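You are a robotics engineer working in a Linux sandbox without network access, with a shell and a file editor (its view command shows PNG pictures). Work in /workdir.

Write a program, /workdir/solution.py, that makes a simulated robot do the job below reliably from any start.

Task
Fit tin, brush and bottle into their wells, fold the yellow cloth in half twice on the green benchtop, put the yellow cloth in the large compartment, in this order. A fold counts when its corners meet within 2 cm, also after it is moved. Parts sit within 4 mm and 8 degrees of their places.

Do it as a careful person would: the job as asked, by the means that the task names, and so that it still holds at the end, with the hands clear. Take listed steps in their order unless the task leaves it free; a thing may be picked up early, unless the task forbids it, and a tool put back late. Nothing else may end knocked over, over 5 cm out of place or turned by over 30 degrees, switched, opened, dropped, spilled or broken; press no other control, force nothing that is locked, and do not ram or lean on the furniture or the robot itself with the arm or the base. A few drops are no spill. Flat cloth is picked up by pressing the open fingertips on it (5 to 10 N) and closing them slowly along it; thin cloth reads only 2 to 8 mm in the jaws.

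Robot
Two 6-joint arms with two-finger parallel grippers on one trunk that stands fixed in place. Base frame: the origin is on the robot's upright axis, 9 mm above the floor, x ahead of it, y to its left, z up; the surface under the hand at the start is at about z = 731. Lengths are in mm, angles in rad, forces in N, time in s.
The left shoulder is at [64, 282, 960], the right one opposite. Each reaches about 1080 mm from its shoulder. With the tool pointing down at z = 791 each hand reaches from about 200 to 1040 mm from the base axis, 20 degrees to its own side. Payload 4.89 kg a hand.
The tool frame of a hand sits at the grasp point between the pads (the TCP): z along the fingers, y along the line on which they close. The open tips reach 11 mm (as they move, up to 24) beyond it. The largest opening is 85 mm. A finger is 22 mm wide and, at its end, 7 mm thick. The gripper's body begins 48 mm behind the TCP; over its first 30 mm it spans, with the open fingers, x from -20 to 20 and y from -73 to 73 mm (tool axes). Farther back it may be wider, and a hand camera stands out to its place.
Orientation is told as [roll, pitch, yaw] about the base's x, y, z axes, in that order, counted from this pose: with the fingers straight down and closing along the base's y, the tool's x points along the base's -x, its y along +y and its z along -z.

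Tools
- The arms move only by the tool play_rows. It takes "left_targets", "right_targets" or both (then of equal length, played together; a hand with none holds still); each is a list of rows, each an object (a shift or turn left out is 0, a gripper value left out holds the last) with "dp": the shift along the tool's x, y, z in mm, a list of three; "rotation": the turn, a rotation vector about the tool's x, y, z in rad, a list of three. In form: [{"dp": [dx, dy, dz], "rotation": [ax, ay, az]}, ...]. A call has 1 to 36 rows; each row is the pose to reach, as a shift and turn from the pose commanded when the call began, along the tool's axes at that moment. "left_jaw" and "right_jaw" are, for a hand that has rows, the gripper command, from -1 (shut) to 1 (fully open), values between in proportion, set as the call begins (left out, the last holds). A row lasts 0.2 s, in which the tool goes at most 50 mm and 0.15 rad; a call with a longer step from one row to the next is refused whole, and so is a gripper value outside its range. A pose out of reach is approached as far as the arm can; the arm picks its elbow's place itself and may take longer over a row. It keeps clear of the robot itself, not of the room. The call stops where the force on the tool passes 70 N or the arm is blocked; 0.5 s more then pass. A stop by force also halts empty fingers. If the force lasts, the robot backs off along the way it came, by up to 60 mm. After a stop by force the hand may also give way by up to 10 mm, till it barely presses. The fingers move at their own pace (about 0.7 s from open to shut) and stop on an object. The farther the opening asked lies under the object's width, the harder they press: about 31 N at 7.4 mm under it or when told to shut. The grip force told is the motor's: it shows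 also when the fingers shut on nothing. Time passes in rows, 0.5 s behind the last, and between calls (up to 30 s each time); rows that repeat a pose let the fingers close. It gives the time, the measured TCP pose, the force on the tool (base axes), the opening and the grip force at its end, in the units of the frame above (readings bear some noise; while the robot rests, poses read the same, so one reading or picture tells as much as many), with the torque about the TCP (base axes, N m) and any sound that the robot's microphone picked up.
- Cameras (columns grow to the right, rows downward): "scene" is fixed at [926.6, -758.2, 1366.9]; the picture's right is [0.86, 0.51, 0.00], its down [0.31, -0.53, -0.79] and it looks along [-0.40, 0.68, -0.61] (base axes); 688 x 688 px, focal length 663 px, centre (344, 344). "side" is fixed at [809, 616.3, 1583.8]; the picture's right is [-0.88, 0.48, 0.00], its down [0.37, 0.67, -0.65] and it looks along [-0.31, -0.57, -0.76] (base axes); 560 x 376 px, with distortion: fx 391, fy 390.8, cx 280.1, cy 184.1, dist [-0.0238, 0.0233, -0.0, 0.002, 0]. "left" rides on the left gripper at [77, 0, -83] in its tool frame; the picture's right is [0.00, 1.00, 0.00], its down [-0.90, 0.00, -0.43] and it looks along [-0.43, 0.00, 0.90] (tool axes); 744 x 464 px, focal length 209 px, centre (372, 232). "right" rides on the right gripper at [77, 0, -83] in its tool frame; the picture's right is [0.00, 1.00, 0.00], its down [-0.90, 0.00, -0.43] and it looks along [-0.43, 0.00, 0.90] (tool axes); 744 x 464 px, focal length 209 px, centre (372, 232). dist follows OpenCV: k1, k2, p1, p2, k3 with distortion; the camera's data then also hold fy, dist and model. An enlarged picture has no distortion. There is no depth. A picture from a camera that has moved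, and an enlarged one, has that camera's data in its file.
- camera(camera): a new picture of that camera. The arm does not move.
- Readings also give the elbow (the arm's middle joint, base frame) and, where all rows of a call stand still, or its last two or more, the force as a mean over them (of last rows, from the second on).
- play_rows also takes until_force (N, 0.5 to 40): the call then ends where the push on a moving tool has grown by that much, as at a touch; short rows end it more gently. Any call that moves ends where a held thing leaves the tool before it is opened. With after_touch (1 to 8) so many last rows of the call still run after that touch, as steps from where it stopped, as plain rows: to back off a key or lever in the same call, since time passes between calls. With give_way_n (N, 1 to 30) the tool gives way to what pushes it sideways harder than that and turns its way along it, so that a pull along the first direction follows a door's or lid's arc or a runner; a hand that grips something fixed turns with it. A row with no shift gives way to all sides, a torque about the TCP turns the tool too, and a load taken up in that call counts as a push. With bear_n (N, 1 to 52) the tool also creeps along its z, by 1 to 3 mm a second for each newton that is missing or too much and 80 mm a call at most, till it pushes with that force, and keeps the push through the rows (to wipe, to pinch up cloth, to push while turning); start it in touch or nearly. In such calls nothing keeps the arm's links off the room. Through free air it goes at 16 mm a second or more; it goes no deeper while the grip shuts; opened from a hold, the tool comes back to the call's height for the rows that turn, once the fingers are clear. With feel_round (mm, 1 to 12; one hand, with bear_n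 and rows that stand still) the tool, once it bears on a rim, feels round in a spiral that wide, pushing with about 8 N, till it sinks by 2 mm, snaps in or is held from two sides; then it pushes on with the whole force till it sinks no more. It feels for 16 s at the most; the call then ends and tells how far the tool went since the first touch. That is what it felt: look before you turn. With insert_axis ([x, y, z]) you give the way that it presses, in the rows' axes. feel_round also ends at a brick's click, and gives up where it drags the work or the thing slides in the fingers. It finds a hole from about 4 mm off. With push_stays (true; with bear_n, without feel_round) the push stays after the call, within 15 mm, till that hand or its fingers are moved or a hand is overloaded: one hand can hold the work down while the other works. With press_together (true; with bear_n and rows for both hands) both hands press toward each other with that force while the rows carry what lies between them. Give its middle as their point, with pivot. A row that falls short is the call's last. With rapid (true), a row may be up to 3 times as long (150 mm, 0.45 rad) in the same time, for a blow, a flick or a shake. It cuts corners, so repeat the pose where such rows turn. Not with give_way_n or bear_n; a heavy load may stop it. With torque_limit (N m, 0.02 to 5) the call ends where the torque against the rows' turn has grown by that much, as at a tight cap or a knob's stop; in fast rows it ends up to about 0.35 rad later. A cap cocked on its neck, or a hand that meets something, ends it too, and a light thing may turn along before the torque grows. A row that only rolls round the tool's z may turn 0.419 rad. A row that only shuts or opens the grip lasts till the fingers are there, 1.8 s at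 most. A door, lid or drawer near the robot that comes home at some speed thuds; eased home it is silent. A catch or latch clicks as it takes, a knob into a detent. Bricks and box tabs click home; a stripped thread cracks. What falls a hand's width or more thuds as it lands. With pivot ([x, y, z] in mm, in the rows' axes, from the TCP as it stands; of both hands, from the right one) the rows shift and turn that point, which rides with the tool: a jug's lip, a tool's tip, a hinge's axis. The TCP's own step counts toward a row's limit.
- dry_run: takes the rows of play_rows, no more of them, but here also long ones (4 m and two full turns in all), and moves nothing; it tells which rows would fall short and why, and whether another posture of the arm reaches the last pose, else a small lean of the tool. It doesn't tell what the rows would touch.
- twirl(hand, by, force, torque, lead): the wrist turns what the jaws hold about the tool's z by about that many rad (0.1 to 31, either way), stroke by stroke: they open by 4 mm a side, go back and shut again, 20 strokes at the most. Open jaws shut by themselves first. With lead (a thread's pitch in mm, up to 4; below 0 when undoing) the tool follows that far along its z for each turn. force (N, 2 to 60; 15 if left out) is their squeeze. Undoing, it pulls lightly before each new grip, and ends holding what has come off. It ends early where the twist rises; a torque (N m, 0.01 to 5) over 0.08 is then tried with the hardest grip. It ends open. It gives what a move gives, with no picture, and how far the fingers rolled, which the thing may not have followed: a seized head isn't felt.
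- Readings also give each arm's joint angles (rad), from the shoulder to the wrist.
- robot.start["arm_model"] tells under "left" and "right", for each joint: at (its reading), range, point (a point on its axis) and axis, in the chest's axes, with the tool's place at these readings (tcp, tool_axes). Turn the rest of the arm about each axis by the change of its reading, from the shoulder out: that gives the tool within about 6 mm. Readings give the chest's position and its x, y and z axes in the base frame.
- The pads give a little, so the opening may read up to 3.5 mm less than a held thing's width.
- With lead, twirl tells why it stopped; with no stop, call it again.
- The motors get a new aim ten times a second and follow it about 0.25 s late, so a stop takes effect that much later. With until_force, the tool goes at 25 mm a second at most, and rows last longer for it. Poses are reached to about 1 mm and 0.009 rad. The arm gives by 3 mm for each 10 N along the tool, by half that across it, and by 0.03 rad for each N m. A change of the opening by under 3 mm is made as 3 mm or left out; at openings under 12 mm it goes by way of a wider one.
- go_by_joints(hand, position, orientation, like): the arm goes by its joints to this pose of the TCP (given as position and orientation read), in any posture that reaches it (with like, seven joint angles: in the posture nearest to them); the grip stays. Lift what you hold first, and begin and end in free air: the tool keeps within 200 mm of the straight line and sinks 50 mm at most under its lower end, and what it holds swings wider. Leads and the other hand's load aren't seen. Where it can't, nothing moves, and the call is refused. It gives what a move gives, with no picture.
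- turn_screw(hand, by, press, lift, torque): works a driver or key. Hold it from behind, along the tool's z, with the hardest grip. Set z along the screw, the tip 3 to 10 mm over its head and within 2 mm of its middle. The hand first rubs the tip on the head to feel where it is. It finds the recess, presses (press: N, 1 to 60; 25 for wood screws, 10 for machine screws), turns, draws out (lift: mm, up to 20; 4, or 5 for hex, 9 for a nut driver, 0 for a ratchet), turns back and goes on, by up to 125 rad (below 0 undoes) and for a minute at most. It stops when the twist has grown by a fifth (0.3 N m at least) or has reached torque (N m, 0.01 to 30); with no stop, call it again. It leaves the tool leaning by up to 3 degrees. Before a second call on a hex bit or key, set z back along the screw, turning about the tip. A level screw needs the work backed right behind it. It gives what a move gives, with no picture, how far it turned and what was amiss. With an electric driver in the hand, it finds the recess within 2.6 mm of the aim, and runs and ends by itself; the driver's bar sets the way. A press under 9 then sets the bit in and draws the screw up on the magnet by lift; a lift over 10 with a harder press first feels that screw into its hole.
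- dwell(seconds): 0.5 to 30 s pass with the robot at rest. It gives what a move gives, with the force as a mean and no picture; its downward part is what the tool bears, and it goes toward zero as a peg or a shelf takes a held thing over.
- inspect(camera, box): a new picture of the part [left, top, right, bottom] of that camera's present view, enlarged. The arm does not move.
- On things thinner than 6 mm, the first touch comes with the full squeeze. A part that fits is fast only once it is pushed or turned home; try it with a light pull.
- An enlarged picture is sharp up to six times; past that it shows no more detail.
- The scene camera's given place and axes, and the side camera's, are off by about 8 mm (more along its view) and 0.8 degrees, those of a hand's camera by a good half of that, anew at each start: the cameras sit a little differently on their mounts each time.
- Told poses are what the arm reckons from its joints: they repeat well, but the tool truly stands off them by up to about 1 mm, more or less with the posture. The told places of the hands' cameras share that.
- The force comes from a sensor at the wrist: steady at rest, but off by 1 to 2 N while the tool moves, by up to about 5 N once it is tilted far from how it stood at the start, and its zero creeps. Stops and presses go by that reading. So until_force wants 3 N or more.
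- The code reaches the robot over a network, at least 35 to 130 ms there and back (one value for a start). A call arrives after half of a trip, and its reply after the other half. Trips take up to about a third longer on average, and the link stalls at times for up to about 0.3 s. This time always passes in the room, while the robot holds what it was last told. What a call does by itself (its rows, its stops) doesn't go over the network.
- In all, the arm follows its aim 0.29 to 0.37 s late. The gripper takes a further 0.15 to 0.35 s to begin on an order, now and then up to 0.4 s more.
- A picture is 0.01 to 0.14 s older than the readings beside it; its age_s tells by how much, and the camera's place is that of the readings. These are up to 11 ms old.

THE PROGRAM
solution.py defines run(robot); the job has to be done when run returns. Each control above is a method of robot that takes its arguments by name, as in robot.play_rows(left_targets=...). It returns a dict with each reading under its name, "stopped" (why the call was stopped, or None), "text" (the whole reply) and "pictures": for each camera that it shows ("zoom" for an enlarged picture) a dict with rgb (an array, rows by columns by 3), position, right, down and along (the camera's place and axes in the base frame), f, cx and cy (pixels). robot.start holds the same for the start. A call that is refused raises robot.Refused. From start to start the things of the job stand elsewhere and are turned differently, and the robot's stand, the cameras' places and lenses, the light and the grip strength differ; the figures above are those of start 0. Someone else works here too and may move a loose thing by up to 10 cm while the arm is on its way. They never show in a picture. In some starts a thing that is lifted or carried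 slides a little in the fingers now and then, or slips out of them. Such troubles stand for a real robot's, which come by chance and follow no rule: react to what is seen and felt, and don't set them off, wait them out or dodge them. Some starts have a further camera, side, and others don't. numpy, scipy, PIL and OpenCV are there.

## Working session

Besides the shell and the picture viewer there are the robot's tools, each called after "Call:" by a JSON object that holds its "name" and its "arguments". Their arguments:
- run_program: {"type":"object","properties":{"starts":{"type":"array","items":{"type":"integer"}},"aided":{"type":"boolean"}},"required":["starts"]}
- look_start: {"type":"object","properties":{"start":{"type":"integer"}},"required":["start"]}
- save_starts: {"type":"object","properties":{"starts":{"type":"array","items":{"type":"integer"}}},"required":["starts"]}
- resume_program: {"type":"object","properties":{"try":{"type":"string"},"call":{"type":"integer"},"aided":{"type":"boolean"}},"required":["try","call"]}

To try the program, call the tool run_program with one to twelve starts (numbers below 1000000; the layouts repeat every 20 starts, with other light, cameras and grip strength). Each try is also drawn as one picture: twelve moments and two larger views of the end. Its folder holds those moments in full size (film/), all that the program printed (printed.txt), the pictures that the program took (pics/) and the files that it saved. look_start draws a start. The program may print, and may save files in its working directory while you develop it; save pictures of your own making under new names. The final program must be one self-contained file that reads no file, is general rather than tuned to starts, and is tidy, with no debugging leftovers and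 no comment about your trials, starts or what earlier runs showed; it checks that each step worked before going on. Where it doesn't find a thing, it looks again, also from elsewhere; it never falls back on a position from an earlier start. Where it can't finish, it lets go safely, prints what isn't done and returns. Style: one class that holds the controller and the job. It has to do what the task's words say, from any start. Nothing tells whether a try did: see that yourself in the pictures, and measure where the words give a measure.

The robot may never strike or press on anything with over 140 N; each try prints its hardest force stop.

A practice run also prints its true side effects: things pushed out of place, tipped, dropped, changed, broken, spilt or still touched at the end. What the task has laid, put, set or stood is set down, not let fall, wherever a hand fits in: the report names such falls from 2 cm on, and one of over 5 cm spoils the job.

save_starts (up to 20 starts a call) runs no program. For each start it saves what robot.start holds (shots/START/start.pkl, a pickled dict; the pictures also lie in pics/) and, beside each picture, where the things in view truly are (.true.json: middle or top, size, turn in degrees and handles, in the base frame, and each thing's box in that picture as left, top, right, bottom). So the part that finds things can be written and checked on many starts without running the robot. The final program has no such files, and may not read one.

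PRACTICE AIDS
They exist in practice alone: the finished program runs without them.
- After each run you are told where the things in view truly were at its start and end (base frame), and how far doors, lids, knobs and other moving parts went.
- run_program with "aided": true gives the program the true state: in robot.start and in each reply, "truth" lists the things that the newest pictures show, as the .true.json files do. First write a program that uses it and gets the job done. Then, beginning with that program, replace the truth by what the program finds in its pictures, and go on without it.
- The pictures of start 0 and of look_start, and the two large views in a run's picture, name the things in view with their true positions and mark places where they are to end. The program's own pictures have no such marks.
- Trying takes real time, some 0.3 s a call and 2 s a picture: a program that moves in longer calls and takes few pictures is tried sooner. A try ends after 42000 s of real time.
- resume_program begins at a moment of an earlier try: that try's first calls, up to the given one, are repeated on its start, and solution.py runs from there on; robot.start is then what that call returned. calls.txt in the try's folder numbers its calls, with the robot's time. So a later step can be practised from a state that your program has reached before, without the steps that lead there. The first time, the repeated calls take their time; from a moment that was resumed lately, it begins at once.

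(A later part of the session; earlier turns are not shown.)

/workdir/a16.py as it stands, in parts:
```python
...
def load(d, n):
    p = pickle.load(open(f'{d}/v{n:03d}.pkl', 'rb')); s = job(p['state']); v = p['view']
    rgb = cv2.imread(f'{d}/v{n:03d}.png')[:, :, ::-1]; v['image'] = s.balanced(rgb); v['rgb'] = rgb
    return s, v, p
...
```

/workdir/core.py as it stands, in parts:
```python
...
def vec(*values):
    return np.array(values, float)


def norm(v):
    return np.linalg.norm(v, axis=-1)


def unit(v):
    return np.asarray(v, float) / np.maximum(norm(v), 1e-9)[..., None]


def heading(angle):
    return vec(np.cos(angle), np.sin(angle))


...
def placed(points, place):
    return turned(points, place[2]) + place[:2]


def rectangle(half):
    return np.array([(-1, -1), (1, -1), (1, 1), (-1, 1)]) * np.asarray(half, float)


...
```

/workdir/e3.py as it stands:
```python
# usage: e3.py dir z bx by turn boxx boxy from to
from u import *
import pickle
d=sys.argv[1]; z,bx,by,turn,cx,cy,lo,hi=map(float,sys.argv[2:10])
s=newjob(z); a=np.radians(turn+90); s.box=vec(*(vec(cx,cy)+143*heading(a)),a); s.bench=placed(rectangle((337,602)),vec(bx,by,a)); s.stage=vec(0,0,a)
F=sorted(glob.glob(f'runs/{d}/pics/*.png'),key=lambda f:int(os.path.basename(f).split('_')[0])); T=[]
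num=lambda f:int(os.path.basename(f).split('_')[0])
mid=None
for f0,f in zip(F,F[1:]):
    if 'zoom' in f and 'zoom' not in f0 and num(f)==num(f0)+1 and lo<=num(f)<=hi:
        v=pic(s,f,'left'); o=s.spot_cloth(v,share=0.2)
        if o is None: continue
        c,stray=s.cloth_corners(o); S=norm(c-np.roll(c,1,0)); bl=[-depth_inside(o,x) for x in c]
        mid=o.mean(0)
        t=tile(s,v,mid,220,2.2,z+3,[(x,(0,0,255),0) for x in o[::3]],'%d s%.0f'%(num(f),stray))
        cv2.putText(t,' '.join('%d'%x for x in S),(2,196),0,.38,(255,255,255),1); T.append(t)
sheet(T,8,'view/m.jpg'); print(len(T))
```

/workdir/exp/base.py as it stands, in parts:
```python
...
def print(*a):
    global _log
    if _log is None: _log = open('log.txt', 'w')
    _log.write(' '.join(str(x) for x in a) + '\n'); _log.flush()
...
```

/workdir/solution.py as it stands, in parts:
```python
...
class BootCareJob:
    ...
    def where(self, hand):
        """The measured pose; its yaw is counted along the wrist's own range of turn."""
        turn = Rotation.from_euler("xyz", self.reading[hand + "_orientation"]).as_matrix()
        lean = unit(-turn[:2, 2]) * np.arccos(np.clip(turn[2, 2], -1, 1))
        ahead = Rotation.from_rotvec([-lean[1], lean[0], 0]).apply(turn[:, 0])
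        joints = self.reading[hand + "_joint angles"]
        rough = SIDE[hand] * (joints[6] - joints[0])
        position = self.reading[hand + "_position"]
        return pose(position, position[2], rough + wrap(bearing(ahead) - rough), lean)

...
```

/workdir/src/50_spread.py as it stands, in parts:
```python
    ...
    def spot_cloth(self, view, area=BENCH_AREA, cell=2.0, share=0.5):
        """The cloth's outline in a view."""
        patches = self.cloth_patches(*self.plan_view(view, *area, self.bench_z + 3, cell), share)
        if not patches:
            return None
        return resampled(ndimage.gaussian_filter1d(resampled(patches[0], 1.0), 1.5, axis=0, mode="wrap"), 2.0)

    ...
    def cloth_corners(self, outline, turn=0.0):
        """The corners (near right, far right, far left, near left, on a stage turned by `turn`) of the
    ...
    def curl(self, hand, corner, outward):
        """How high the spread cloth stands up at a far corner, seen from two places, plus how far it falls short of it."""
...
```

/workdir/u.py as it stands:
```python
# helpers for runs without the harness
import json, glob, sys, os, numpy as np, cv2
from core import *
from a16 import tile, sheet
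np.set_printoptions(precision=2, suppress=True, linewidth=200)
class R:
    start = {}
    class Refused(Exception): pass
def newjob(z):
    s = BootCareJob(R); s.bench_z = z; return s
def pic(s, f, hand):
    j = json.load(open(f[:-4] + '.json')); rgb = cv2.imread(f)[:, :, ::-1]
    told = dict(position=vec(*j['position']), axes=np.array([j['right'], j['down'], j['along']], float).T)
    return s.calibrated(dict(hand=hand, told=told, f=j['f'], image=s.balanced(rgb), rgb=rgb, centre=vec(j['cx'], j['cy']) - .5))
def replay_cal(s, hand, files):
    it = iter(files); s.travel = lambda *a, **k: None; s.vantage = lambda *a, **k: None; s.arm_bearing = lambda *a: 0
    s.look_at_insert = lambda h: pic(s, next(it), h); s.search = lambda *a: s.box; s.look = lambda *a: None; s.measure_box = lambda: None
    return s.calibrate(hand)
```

```bash
cd /workdir && sed -n 1230,1534p solution.py
```

```text
    def curl(self, hand, corner, outward):
        """How high the spread cloth stands up at a far corner, seen from two places, plus how far it falls short of it."""
        heights, sight_lines = np.arange(0, 30, 0.5), []
        for inward, height in ((170, 150), (0, 260)):
            eye = corner - turned((0, SIDE[hand] * inward), self.stage[2])
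            self.travel(hand, self.vantage(hand, eye, height, self.stage[2]), OPEN, rest=2)
            view = self.look(hand, rectangle((95, 95)) + corner - 60 * outward, self.bench_z)
            outline = self.spot_cloth(view, (corner, 150), 1.0, share=0.2)
            if outline is None:
                return np.inf
            tip = outline[outline @ outward > (outline @ outward).max() - 1.5].mean(axis=0)
            sight_lines.append(self.on_plane(view, self.project(view, tip, self.bench_z + 3), self.bench_z + heights))
        return heights[norm(sight_lines[0] - sight_lines[1]).argmin()] - depth_inside(outline, corner)

    def spread(self, expected, leeway):
        """Works the cloth until it lies flat on the stage. Gives its corners, or None if it would not.
        As each pinch leaves a crease, the leeway for curled corners grows with each new start."""
        ironed, relaid, area = np.full(4, np.inf), 0, 0.0
        for _ in range(36):
            outline = self.see_cloth(expected)[0]
            area, last_area = cv2.contourArea(contour(outline)), area
            if self.ground(outline.mean(axis=0)) > 0:
                return None
            corners, stray = self.cloth_corners(outline)
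            misfit = abs(norm(corners - np.roll(corners, 1, axis=0)) - CLOTH_SIDE - 4)
            bluntness = np.array([-depth_inside(outline, corner) for corner in corners])
            tips = outline[[norm(outline - corner).argmin() for corner in corners]]
            diagonals = unit(corners - corners.mean(axis=0))
            if stray < 60 and misfit.max() < 16 and self.on_stage(corners):
                if (stray < 12 + leeway and bluntness.max() < (6 if np.isinf(ironed[0]) else 8 + leeway)
                        and all(self.curl(hand, corners[i], diagonals[i]) < MOST_CURL + leeway / 2
                                for hand, i in zip(HANDS, (2, 1)))):
                    return corners
                curled = np.flatnonzero((bluntness > 6) & (bluntness < ironed - 3))
                for i in curled:
                    outward = unit(unit(corners[i] - tips[i]) + diagonals[i])
                    self.iron({self.handier(corners[i]): (corners[i] - max(60, 2 * bluntness[i] + 18) * outward, outward)})
                if len(curled):
                    expected, ironed = corners, bluntness
                    continue
                leeway += 2.0
            expected, ironed = self.stage_corners(), np.full(4, np.inf)
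            if stray < 60 and all(misfit < (20, 80, 16, 80)):
                relaid += 1
                hem = [1, 2] if relaid % 4 else [0, 1]  # a rolled hem opens when it hangs lengthwise
                if self.lift_and_lay(tips[hem], diagonals[hem]):
                    continue
            expected = self.loosen(outline, stalled=abs(area - last_area) < 3500)
        return None

    def shake_out(self):
        """Lifts the cloth by its top layer, so that it falls open, and trails it across the stage."""
        for _ in range(4):
            outline = self.see_cloth(self.stage_corners())[0]
            middle = outline.mean(axis=0)
            open_corner = self.cloth_corners(outline)[0][3 if self.ground(middle) > 0 else 2]
            spots = np.vstack([middle + share * (outline[::8] - middle) for share in (0.2, 0.4, 0.6, 0.8)])
            spot = max(spots, key=lambda xy: min(self.wall_distance(xy) - 15, depth_inside(outline, xy), 35)
                       - 0.02 * norm(xy - open_corner))
            hand = self.handier(spot)
            yaw = self.easy_yaw(hand, spot, self.box[2] + np.pi / 4)
            if self.wall_distance(spot) > 38 and self.pinch({hand: self.reaching(hand, spot, self.ground(spot), yaw)}, 50):
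                self.trail(hand, placed((0, -SIDE[hand] * 120), self.stage), placed((0, SIDE[hand] * 180), self.stage), 400)
                return
            self.release([hand])

    # ------------------------------------------------------- folding the cloth

    def choose_ridge(self):
        """The place where the cloth's midline is laid: it points away from the robot, with the halves to its
        left. It lies between the arms, as near as bench and box allow."""
        def merit(ridge):
            on_bench = min(depth_inside(self.bench, corner) for corner in placed(HALVED, ridge))
            off_box = min(self.wall_distance(point) for point in resampled(placed(HALVED, ridge), 40))
            return 5 * min(on_bench - 8, 0) + 3 * min(off_box - 110, 0) - norm(ridge[:2] - (625, 70))

        self.ridge = max((vec(x, y, 0.08) for x in range(625, 780, 5) for y in range(30, 200, 10)), key=merit)

    def halving_paths(self, corners):
        """For each hand the poses that pinch its end of the cloth's midline, lift it and lay it down."""
        right, left = corners[:2].mean(axis=0), corners[2:].mean(axis=0)
        half = norm(left - right) / 2 - RIDGE_INSET
        lifting = [vec(*(left + right) / 2, bearing(left - right), height, 0) for height in (0, 40, LAYING_WAY[0][1])]
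        laying = [vec(*placed((0, aside), self.ridge), self.ridge[2], height, lean) for aside, height, lean in LAYING_WAY]
        stops = [*lifting, *np.linspace(lifting[-1], laying[0], 8)[1:-1], *laying]
        return {hand: [self.reaching(hand, placed((SIDE[hand] * (half + min(height, 2)), 0), place), height, place[2],
                                     turned((0, lean), place[2]), None if height else heading(place[2]))
                       for *place, height, lean in stops] for hand in HANDS}

    def quartering_paths(self, corners, held):
        """For each hand the poses of the second fold, when the right one holds the halved cloth at `held`."""
        crease = vec(*(corners[2] + corners[3]) / 2, bearing(corners[2] - corners[3]))
        corner, held = turned(np.array([corners[3], held]) - crease[:2], -crease[2])
        paths = {hand: [] for hand in HANDS}

        def add(hand, xy, height, yaw, lean):
            q = self.reaching(hand, placed(xy, crease), height, 0, turned(lean, crease[2]))
            paths[hand].append(pose(q, q[2], crease[2] + yaw, q[4:]))

        for ahead, aside, height, lean, _, *shift, lift in SCOOPING_WAY:
            add("left", corner + (ahead, aside), height, -np.pi / 2, (lean, 0))
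            add("right", held + shift, lift, 0, (0, LAYING_LEAN))
        grip = corner + FACE_GRIP
        for ahead, up, lean, roll, tilt in FOLDING_ARC:
            shift = {hand: (1 + ahead) / 2 * vec(*LANDING_SHIFT[hand]) for hand in HANDS}
            add("left", grip * (-ahead, 1) + shift["left"], -up * grip[0], -np.pi / 2, (lean, 0))
            add("right", held * (-ahead, 1) + shift["right"], -up * held[0], -roll, (0, tilt))
        return paths

    def carry_cloth(self, paths, legs):
        """Takes the cloth in both hands along legs (first pose, last pose, step) of their paths. Tells
        whether both held it all the way."""
        return all(all(map(self.has_cloth, HANDS))
                   and self.move({hand: path[first:last] for hand, path in paths.items()}, step, rest=2)
                   for first, last, step in legs) and all(map(self.has_cloth, HANDS))

    def halve(self, corners):
        """The first fold: pinches up the cloth's midline until both halves hang side by side, and lays
        them down together. The right hand keeps its hold. Tells whether they were laid."""
        paths = self.halving_paths(corners)
        self.withdraw(*HANDS)
        self.pinch({hand: path[0] for hand, path in paths.items()}, 44)
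        if not self.carry_cloth(paths, ((1, 2, 8), (2, -3, 20), (-3, None, 28))):
            return False
        self.release(["left"])
        return True

    def scoop(self, paths):
        """Takes both near open corners of the halved cloth into the left hand. Tells whether it has them."""
        gaps = [stop[4] for stop in SCOOPING_WAY]
        if not (self.has_cloth("right") and self.travel("left", paths["left"][0], gaps[0])):
            return False
        for i in range(1, len(gaps)):
            self.move({hand: path[i] for hand, path in paths.items()}, 5, {"left": gaps[i]}, until_force=20)
        self.grip({"left": 0})
        return self.has_cloth("left", TWO_LAYERS)

    def put_back(self, paths):
        """Lets the scooped corners slide off the left hand's lower finger."""
        self.grip({"left": 22})
        self.move({"left": [self.where("left") - pose(50 * heading(self.ridge[2]), 0), paths["left"][0] - pose((20, 0), 0)],
                   "right": [paths["right"][0]] * 2}, step=8)

    def quarter(self, leeway):
        """The second fold, once the first has passed its check: with the near end of the crease in the right hand
        and the corners beside it in the left, turns that half over. Tells whether it was laid."""
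        for _ in range(3):
            corners, flaw = self.judge_fold(ONCE_FOLDED, *self.see_cloth(placed(HALVED, self.ridge)))
            if flaw > leeway or norm(corners - placed(HALVED, self.ridge)).max() > 45:
                break
            paths = self.quartering_paths(corners, self.fingertips("right")[:2])
            if self.scoop(paths):
                return self.carry_cloth(paths, ((len(SCOOPING_WAY), None, 15),)) and self.has_cloth("left", TWO_LAYERS)
            if not self.has_cloth("right"):
                break
            self.put_back(paths)
        return False

    def pat(self, corners):
        """Presses the folded cloth's open corners flat, coming down on them from within."""
        tip, outward = corners[2], unit(corners[2] - corners[0])
        inset = next(inset for inset in range(7, 120) if self.wall_distance(tip - inset * outward) > 19)
        hand, ground = self.handier(tip), self.ground(tip - inset * outward)
        way = [self.reaching(hand, tip - (inset + more) * outward, ground + height, self.easy_yaw(hand, tip, bearing(outward)))
               for more, height in ((30, 36), (2, 18), (0, 9))]
        self.travel(hand, way[0], 0)
        self.move({hand: way[1:]}, step=5, until_force=6)
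        self.grip({hand: 0}, rows=8, bear_n=18)
        self.draw_off([hand])

    def layer_edges(self, view, outline):
        """Points along the edges of layers that show within the cloth's outline: thin straight lines
        that stand out from its weave."""
        cell = 0.5
        colours, points = self.plan_view(view, *area_around(outline, 5), self.bench_z + 3, cell)
        depth = ndimage.distance_transform_edt(self.region(outline, points)) * cell
        shade, inside = np.log(colours[..., 0] + colours[..., 1]), np.float32(depth > 2)
        smooth = cv2.GaussianBlur(shade * inside, (0, 0), 3) / (cv2.GaussianBlur(inside, (0, 0), 3) + 1e-6)
        offsets, lines = np.dstack(np.mgrid[-20:21, -20:21]) * cell, np.zeros(depth.shape, bool)
        for angle in np.arange(0, np.pi, np.pi / 18):
            across, along = np.moveaxis(turned(offsets, angle), -1, 0)
            bell = np.exp(-(across / 0.8) ** 2 / 2 - (along / 4.0) ** 2 / 2)
            strength = np.hypot(*(cv2.filter2D(inside * (shade - smooth), -1, np.float32(bell * wave(1.6 * across)))
                                  for wave in (np.cos, np.sin)))
            lines |= strength > 9 * np.median(strength[depth > 4])
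        edges = self.blobs(lines & (depth > 4), points, least=8)
        return np.vstack([outline] + [edge for edge in edges if cv2.minEnclosingCircle(edge)[1] > 8])

    def judge_fold(self, fold, outline, view, turn=0.0):
        """The folded cloth's corners, and by how much it fails at worst: in its shape, or in that
        a layer ends short of corners that are to meet."""
        corners, stray = self.cloth_corners(outline, turn)
        meeting, edges = corners[fold["meeting"]], self.layer_edges(view, outline)
        depths = np.array([depth_inside(corners, point) for point in edges])
        near = norm(edges[:, None] - meeting).min(axis=1) < 60
        misfit = abs(norm(np.roll(corners, -1, axis=0) - corners) - fold["sides"]).max()
        bluntness = max(-depth_inside(outline, corner) for corner in meeting)
        return corners, max(misfit - fold["tolerance"], stray - 26, bluntness - 12,
                            (depths * near).max() - MOST_SHORTFALL, depths.max() - 48)

    def fold_twice(self, expected, leeway):
        """Spreads the cloth and folds it. Gives the corners of the packet, or None if it came out badly."""
        for _ in range(3):
            corners = self.spread(expected, 4 * leeway)
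            if corners is None:
                return None
            if self.halve(corners):
                break
            self.give_up_hold()
            expected = self.stage_corners()
        laid = self.has_cloth("right") and self.quarter(leeway + BENCH_LEEWAY)
        self.give_up_hold()
        if not laid:
            return None
        corners, flaw = self.judge_fold(TWICE_FOLDED, *self.see_cloth(placed(np.maximum(HALVED, (0, -20)), self.ridge)))
        if flaw > leeway + BENCH_LEEWAY:
            return None
        self.pat(corners)
        return corners

    def draw_in(self, closed, outward):
        """Takes the folded cloth by its closed corner and draws it over the rim into the large compartment.
        Gives the place where it let go."""
        hold, middle = closed - STOWING_INSET * outward, vec(*placed(COMPARTMENT_MIDDLE, self.box), self.box[2])
        yaw = self.easy_yaw("right", hold, bearing(outward), 2 * np.pi)
        way = [self.tip_pose(placed((ahead, aside), middle), height, yaw + wrap(self.box[2] + turn - yaw))
               for ahead, aside, height, turn in STOWING_WAY]
        aside = turned(hold - middle[:2], -middle[2])[1]
        passed = sum(stop[1] > aside - 20 for stop in STOWING_WAY[:3])
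        if self.pinch({"right": self.tip_pose(hold, self.ground(hold), yaw)}, 42):
            if self.move({"right": [self.tip_pose(hold, 48, yaw)] + way[passed:3]}, step=15):
                self.move({"right": way[3:]}, step=15, until_force=8)
        hold = self.fingertips("right")[:2]
        self.release(["right"])
        return hold

    def stow(self, corners, leeway):
        """Puts the folded cloth into the large compartment. Tells whether it lies there with its corners met."""
        closed, outward = corners[0], unit(corners[0] - corners[2])
        for _ in range(4):
            if self.wall_distance(closed - STOWING_INSET * outward) < 30:
                break
            hold = self.draw_in(closed, outward)
            self.measure_box()
            outline, view = self.see_cloth(hold + turned(rectangle((80, 80)) + (-72, 72), self.box[2]))
            at_rim = self.on_plane(view, self.project(view, outline, self.bench_z + 3), self.bench_z + INSERT_HEIGHT)
            if abs(turned(at_rim - self.box[:2], -self.box[2]) - COMPARTMENT_MIDDLE).max() < COMPARTMENT_HALF - 1:
                return self.judge_fold(TWICE_FOLDED, outline, view, np.pi / 2)[1] <= leeway
            closed = min((outline[i] for i, _ in self.cloth_tips(outline)), key=lambda tip: norm(tip - hold), default=hold)
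            outward = unit(closed - outline.mean(axis=0))
        return False

    # ------------------------------------------------------------------- job

    def pack_cloth(self):
        """Folds and stows the cloth; one whose corners do not meet is opened and folded afresh."""
        self.choose_stage()
        self.choose_ridge()
        for attempt in range(12):
            if attempt and self.reading["time"] > PATIENCE:
                break
            if attempt:
                self.shake_out()
            leeway = min(attempt / 2, 4)
            corners = self.fold_twice(self.stage_corners() if attempt else self.heap, leeway)
            if corners is not None:
                self.measure_box()
                self.stowed = self.stow(corners, leeway)
                if self.stowed:
                    return
        raise RuntimeError("the cloth's corners would not meet")

    def pack_parts(self):
        """Fits the parts that are not in their wells, in their order."""
        self.seated = [name for name in self.seated if self.sits_in_well(name)]
        for name in PARTS:
            if name not in self.seated:
                self.fit_into_well(name)

    def clear_hands(self):
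        """Sets down whatever is still held and takes both hands off the bench."""
        for hand in HANDS:
            if self.asked[hand] == 0 and self.opening(hand) > 1:
                self.touch_down(hand, self.bench_z + 25)
                self.let_go(hand)
        for hand in HANDS:
            self.withdraw(hand)

    def run(self):
        try:
            self.survey()
            self.pack_parts()
            self.pack_parts()  # a later part may have jolted an earlier one
            self.pack_cloth()
            self.pack_parts()
        except (RuntimeError, self.robot.Refused) as trouble:
            undone = [f"fitting the {name} into its well" for name in PARTS if name not in self.seated]
            undone += [] if self.stowed else ["folding the cloth twice", "putting it into the large compartment"]
            print(f"Stopped, as {trouble}. Not done: {', '.join(undone)}.")
        finally:
            self.clear_hands()


def run(robot):
    BootCareJob(robot).run()
```

View /workdir/runs/122_start426/film.png

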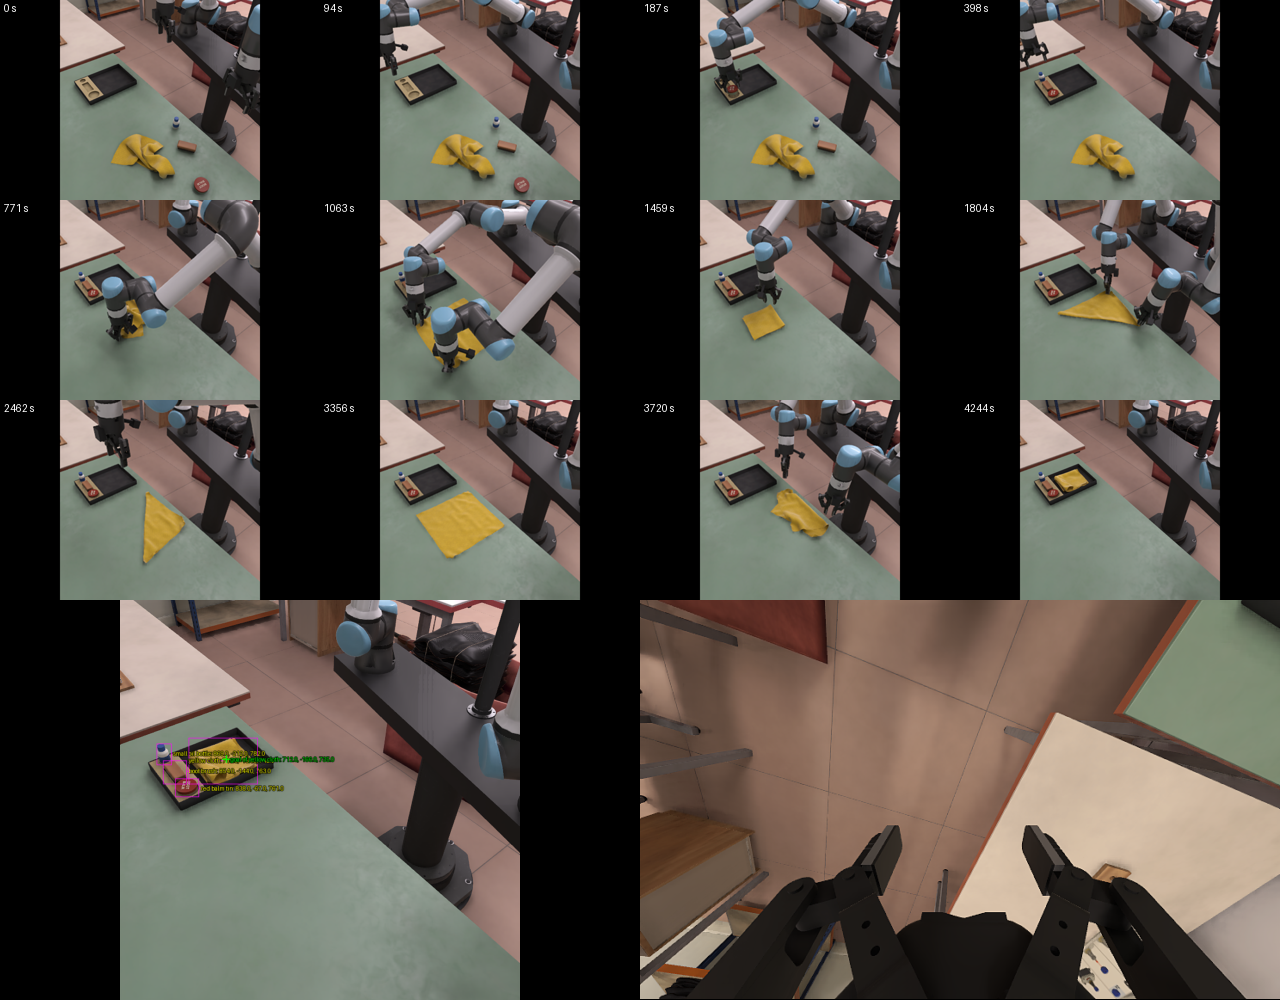

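```bash
cd /workdir && cmp core.py solution.py && cmp solution.py runs/122_start426/solution.py && echo same; ls runs/122_start426/pics/*.png | xargs -n1 basename | sort -n | tail -24 | tr '\n' ' '; python3 e3.py 122_start426 731 827 205 -77 712 -166 150 1100
```

```text
same
1671_zoom.png 1673_zoom.png 1675_zoom.png 1678_zoom.png 1680_zoom.png 1698_left.png 1699_zoom.png 1714_left.png 1715_zoom.png 1717_zoom.png 1719_zoom.png 1722_zoom.png 1724_zoom.png 1737_left.png 1738_zoom.png 1751_left.png 1752_zoom.png 1759_zoom.png 1769_zoom.png 1771_right.png 1772_zoom.png 1774_zoom.png 1776_zoom.png 1778_zoom.png 55
```

```bash
cd /workdir && python3 - <<'E'
import cv2, numpy as np
d='runs/122_start426/pics/'
T=[]
for n in ('1715','1717','1719','1722','1724','1738','1752','1772'):
    im=cv2.imread(d+n+'_zoom.png'); s=min(480/im.shape[1],400/im.shape[0]); im=cv2.resize(im,None,fx=s,fy=s,interpolation=cv2.INTER_AREA)
    t=np.zeros((400,480,3),np.uint8); t[:im.shape[0],:im.shape[1]]=im; cv2.putText(t,n,(4,16),0,.55,(255,255,255),1); T.append(t)
cv2.imwrite('view/f426.jpg',np.vstack([np.hstack(T[:4]),np.hstack(T[4:])]))
E
```

```text
(no output)
```

View /workdir/view/f426.jpg

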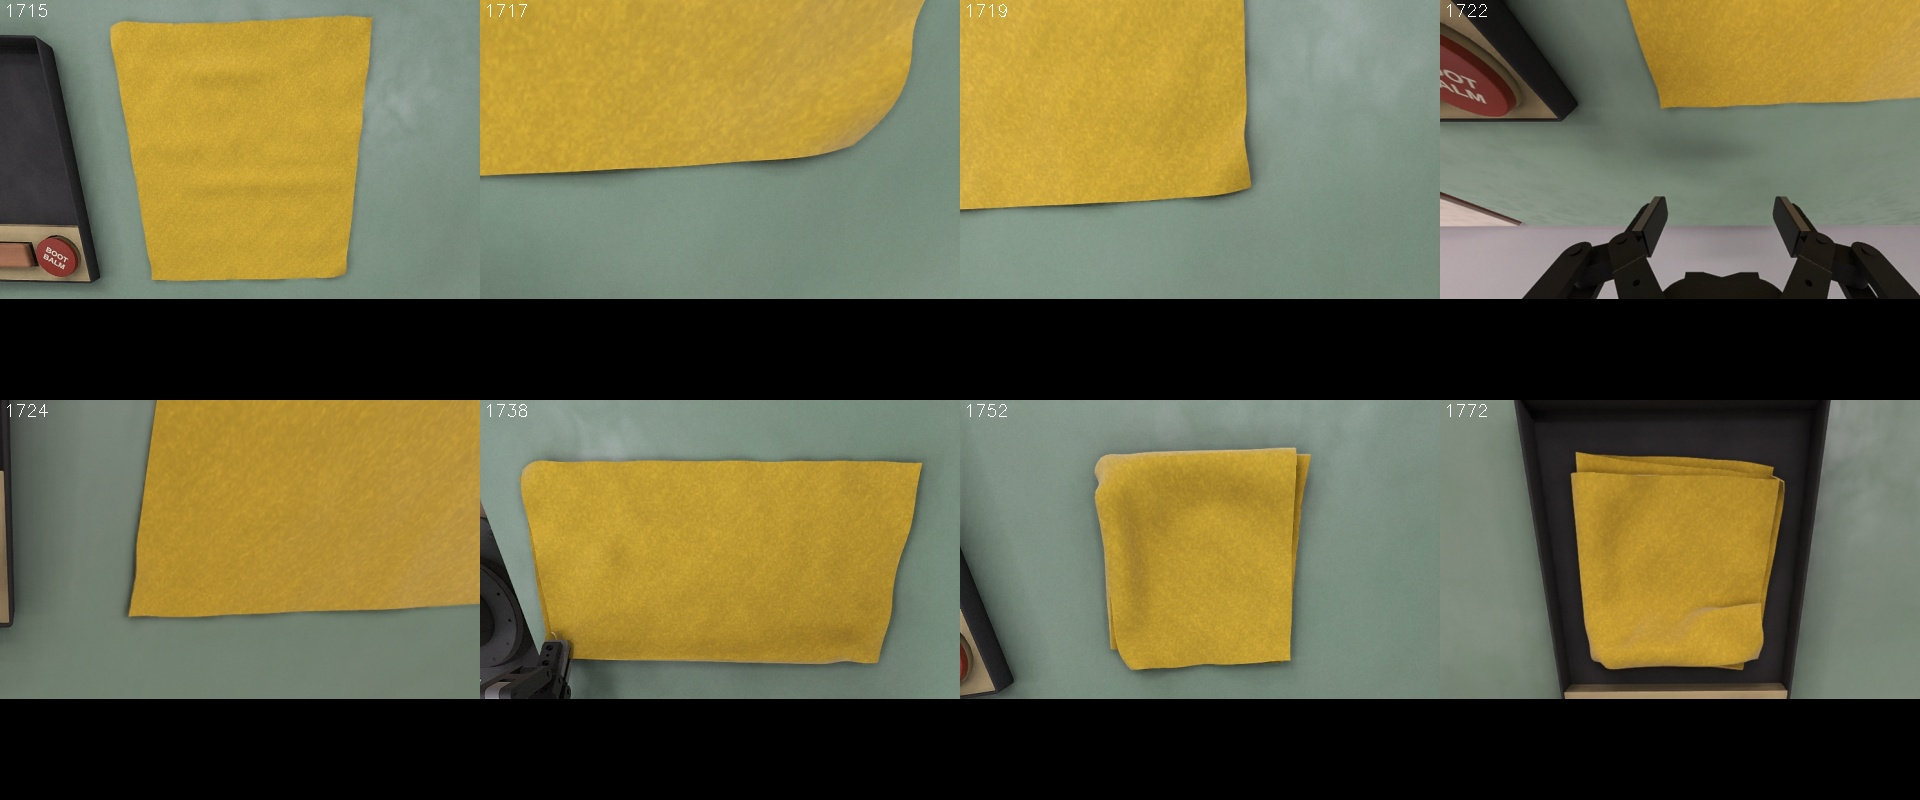

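```bash
cd /workdir && python3 - <<'E'
from u import *
d='runs/122_start426/pics/'
s=newjob(731); a=np.radians(-77+90); s.box=vec(*(vec(712,-166)+143*heading(a)),a); s.bench=placed(rectangle((337,602)),vec(827,205,a)); s.stage=vec(0,0,a)
F=sorted(glob.glob(d+'*.png'),key=lambda f:int(os.path.basename(f).split('_')[0]))
num=lambda f:int(os.path.basename(f).split('_')[0])
for k,(f0,f) in enumerate(zip(F,F[1:])):
    if 'zoom' in f and 'zoom' not in f0 and num(f)==num(f0)+1 and num(f)>150 and k+3<len(F) and 'zoom' in F[k+2] and 'zoom' in F[k+3] and num(F[k+3])-num(f)<=5:
        v=pic(s,f,'left'); o=s.spot_cloth(v,share=0.2); c,stray=s.cloth_corners(o); dg=unit(c-c.mean(0))
        if norm(c[0]-c[2])<350: continue
        it=iter(F[k+2:]); s.travel=lambda *a,**k:None; s.vantage=lambda *a,**k:None; s.look=lambda h,*a: pic(s,next(it),h)
        out=[s.curl('left',c[2],dg[2])]
        if 'zoom' in F[k+4] and num(F[k+4])-num(F[k+3])<=3: out.append(s.curl('right',c[1],dg[1]))
        print(num(f),'stray %.1f'%stray,np.round(out,1))
im=cv2.imread(d+'1772_zoom.png'); h,w=im.shape[:2]; a=im[int(.12*h):int(.45*h),int(.62*w):int(.78*w)]
im=cv2.imread(d+'1738_zoom.png'); b=im[int(.12*h):int(.45*h),int(.80*w):int(.96*w)]
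im=cv2.imread(d+'1752_zoom.png'); c=im[int(.12*h):int(.45*h),int(.60*w):int(.76*w)]
cv2.imwrite('view/f426b.jpg',np.hstack([cv2.resize(x,(400,515),interpolation=cv2.INTER_CUBIC) for x in (b,c,a)]))
E
```

```text
247 stray 5.5 [12.9]
444 stray 4.8 [32.5]
513 stray 5.8 [33.8]
537 stray 4.4 [12.2]
583 stray 4.3 [15.   2.8]
1419 stray 13.7 [32.6]
1471 stray 9.2 [16.4  6.2]
1644 stray 6.8 [13.7]
1671 stray 5.2 [13.2 15.9]
1715 stray 6.0 [18.4  7.2]
```

View /workdir/view/f426b.jpg

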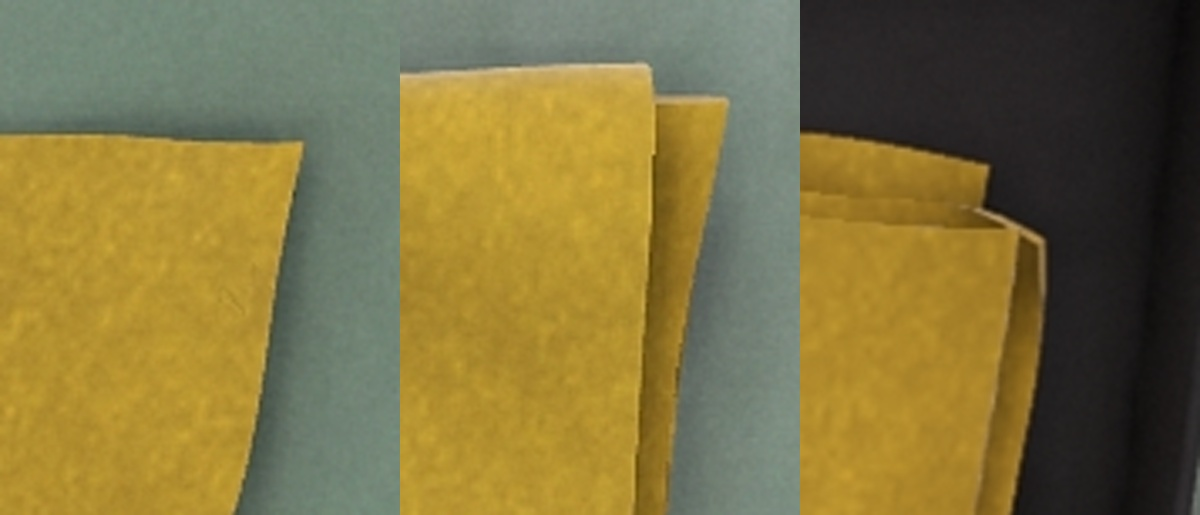

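```bash
cd /workdir && head -c 1500 runs/122_start426/calls.txt; echo ...; sed -n 55,85p runs/122_start426/calls.txt | cut -c1-220; python3 - <<'E'
import cv2, numpy as np, glob, os
T=[]
for d in sorted(glob.glob('runs/12[12]_start*')):
    F=sorted(glob.glob(d+'/pics/*zoom.png'),key=lambda f:int(os.path.basename(f).split('_')[0]))[-4:]
    row=[]
    for f in F:
        im=cv2.imread(f); h,w=im.shape[:2]; im=im[:,(w-h)//2:(w+h)//2]; row.append(cv2.resize(im,(220,220),interpolation=cv2.INTER_AREA))
    t=np.hstack(row); cv2.putText(t,d[-3:],(4,16),0,.55,(255,255,255),2); T.append(t)
cv2.imwrite('view/ends.jpg',np.hstack([np.vstack(T[:7]),np.vstack(T[7:])]))
E
```

```text
1 2.5 s play_rows
2 2.7 s camera
3 2.8 s camera
4 6.0 s play_rows
5 10.2 s play_rows
6 14.6 s play_rows
7 15.9 s play_rows
8 20.4 s play_rows
9 20.5 s camera
10 23.8 s play_rows
11 27.1 s play_rows
12 27.2 s camera
13 30.4 s play_rows
14 34.5 s play_rows
15 34.6 s camera
16 36.8 s play_rows
17 36.9 s camera
18 41.1 s play_rows
19 41.2 s inspect
20 45.4 s play_rows
21 45.5 s inspect
22 49.6 s play_rows
23 49.7 s inspect
24 53.9 s play_rows
25 54.0 s inspect
26 59.2 s play_rows
27 66.0 s play_rows
28 66.1 s inspect
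29 70.8 s play_rows
30 70.9 s inspect
31 75.7 s play_rows
32 75.8 s inspect
33 80.5 s play_rows
34 80.6 s inspect
35 84.5 s play_rows
36 84.6 s camera
37 89.0 s play_rows
38 93.8 s play_rows
39 93.9 s inspect
40 98.3 s play_rows
41 101.2 s play_rows
42 101.3 s camera
43 101.5 s inspect
44 103.0 s play_rows
45 104.8 s play_rows
46 105.9 s play_rows
47 107.1 s play_rows
48 107.2 s camera
49 109.1 s play_rows
50 111.5 s play_rows
51 119.7 s play_rows
52 121.2 s play_rows
53 142.8 s play_rows
54 144.9 s play_rows
55 147.0 s play_rows
56 148.3 s play_rows
57 152.3 s play_rows
58 157.0 s play_rows
59 157.1 s inspect
60 160.5 s play_rows
61 160.6 s camera
62 160.8 s inspect
63 162.3 s play_rows
64 164.1 s play_rows
65 165.2 s play_rows
66 166.3 s play_rows
67 166.4 s camera
68 168.4 s play_rows
69 170.9 s play_rows
70 177.2 s play_rows
71 178.7 s play_rows
72 187.4 s play_rows
73 188.6 s play_rows
74 189.8 s play_rows
75 190.9 s play_rows
76 193.9 s play_rows
77 196.1 s pla...
55 147.0 s play_rows
56 148.3 s play_rows
57 152.3 s play_rows
58 157.0 s play_rows
59 157.1 s inspect
60 160.5 s play_rows
61 160.6 s camera
62 160.8 s inspect
63 162.3 s play_rows
64 164.1 s play_rows
65 165.2 s play_rows
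66 166.3 s play_rows
67 166.4 s camera
68 168.4 s play_rows
69 170.9 s play_rows
70 177.2 s play_rows
71 178.7 s play_rows
72 187.4 s play_rows
73 188.6 s play_rows
74 189.8 s play_rows
75 190.9 s play_rows
76 193.9 s play_rows
77 196.1 s play_rows
78 197.4 s play_rows
79 201.7 s play_rows
80 201.8 s inspect
81 206.3 s play_rows
82 206.4 s inspect
83 210.7 s play_rows
84 210.8 s inspect
85 215.5 s play_rows
```

View /workdir/view/ends.jpg

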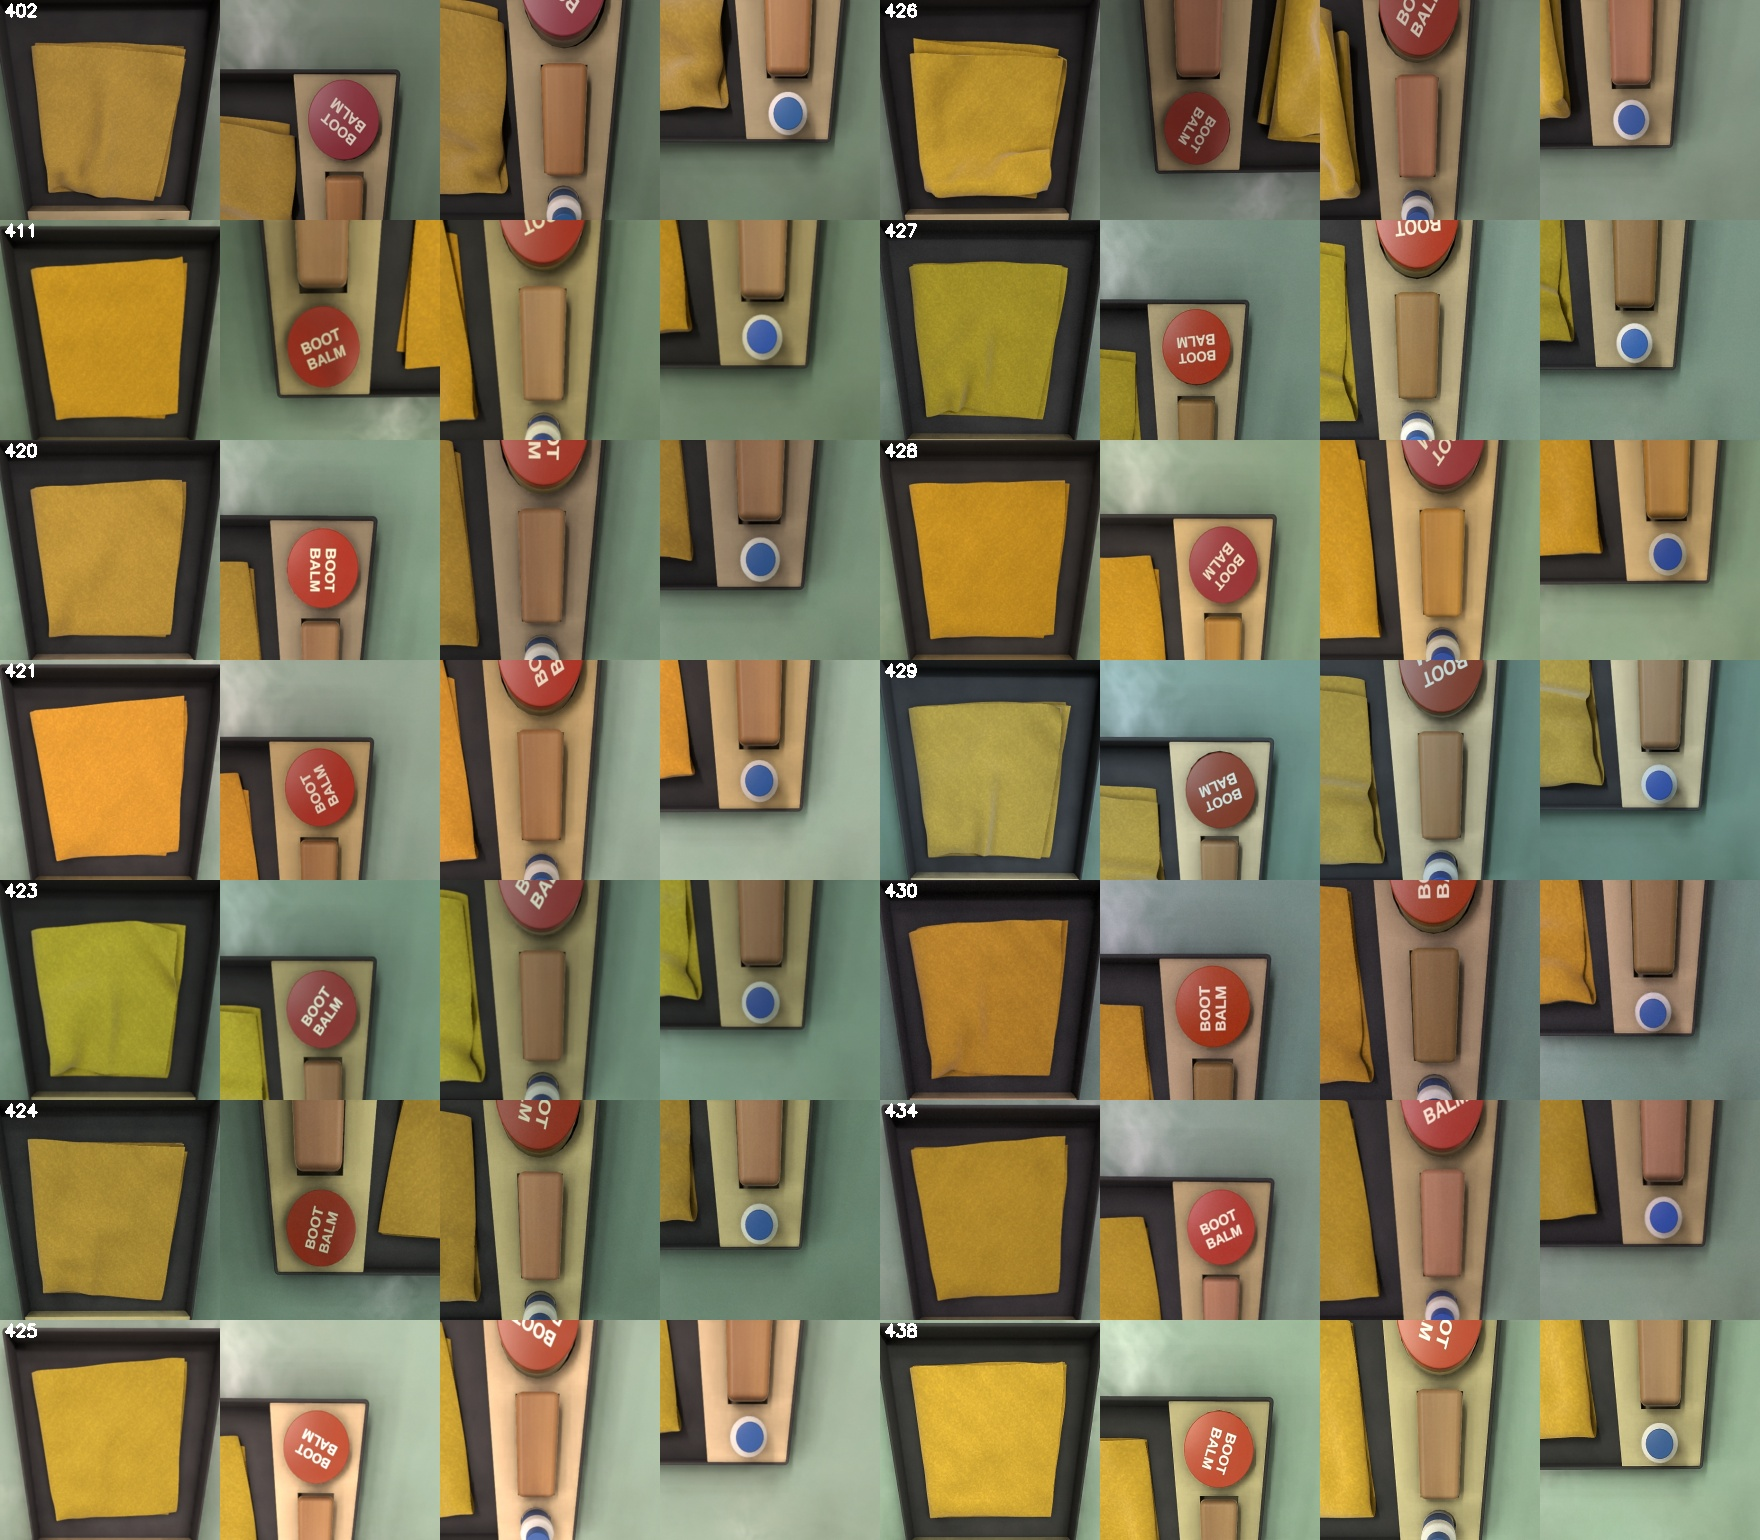

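```bash
cd /workdir; cat runs/12[12]_start*/printed.txt | wc -c; for d in runs/12[12]_start*; do cmp solution.py $d/solution.py; done; python3 - <<'E'
import cv2, numpy as np, glob, os, json
rows=[]
for d in sorted(glob.glob('runs/12[12]_start*')):
    num=lambda f:int(os.path.basename(f).split('_')[0])
    F=sorted(glob.glob(d+'/pics/*.png'),key=num)
    tm={int(l.split()[0]):float(l.split()[1]) for l in open(d+'/calls.txt') if l.split() and l.split()[0].isdigit()}
    row=[]
    for f0,f in zip(F,F[1:]):
        if 'zoom' in f and 'zoom' not in f0 and num(f)==num(f0)+1:
            j=json.load(open(f[:-4]+'.json'))
            if j['position'][2]<1000:
                im=cv2.imread(f); h,w=im.shape[:2]; t=cv2.resize(im[:,(w-h)//2:(w+h)//2],(110,110),interpolation=cv2.INTER_AREA)
                cv2.putText(t,'%s %s %ds'%(d[-3:],os.path.basename(f0).split('_')[1][0],tm.get(num(f),0)),(2,11),0,.38,(255,255,255),1); row.append(t)
    print(d,len(row),'end %.0f s'%max(tm.values())); rows.append(row)
n=max(map(len,rows)); R=[np.hstack(r+[np.zeros((110,110,3),np.uint8)]*(n-len(r))) for r in rows]
cv2.imwrite('view/picks.jpg',np.hstack([np.vstack(R[:7]),np.vstack(R[7:])]))
E
```

```text
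0
runs/121_start402 3 end 820 s
runs/121_start411 7 end 828 s
runs/122_start420 5 end 846 s
runs/122_start421 4 end 649 s
runs/122_start423 4 end 997 s
runs/122_start424 7 end 1153 s
runs/122_start425 5 end 843 s
runs/122_start426 5 end 4244 s
runs/122_start427 3 end 735 s
runs/122_start428 4 end 918 s
runs/122_start429 3 end 888 s
runs/122_start430 4 end 1269 s
runs/122_start434 5 end 844 s
runs/122_start438 3 end 1442 s
```

View /workdir/view/picks.jpg

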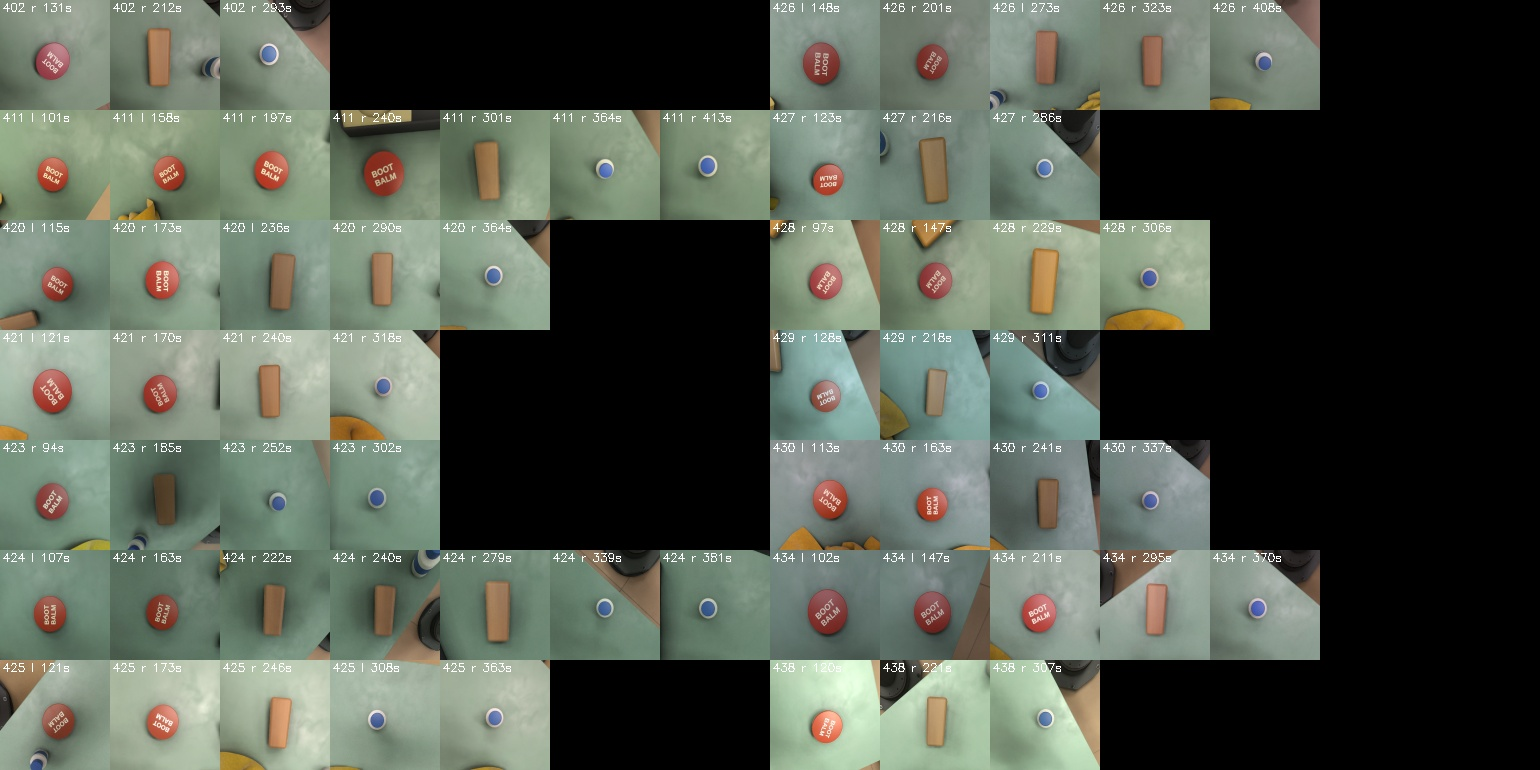

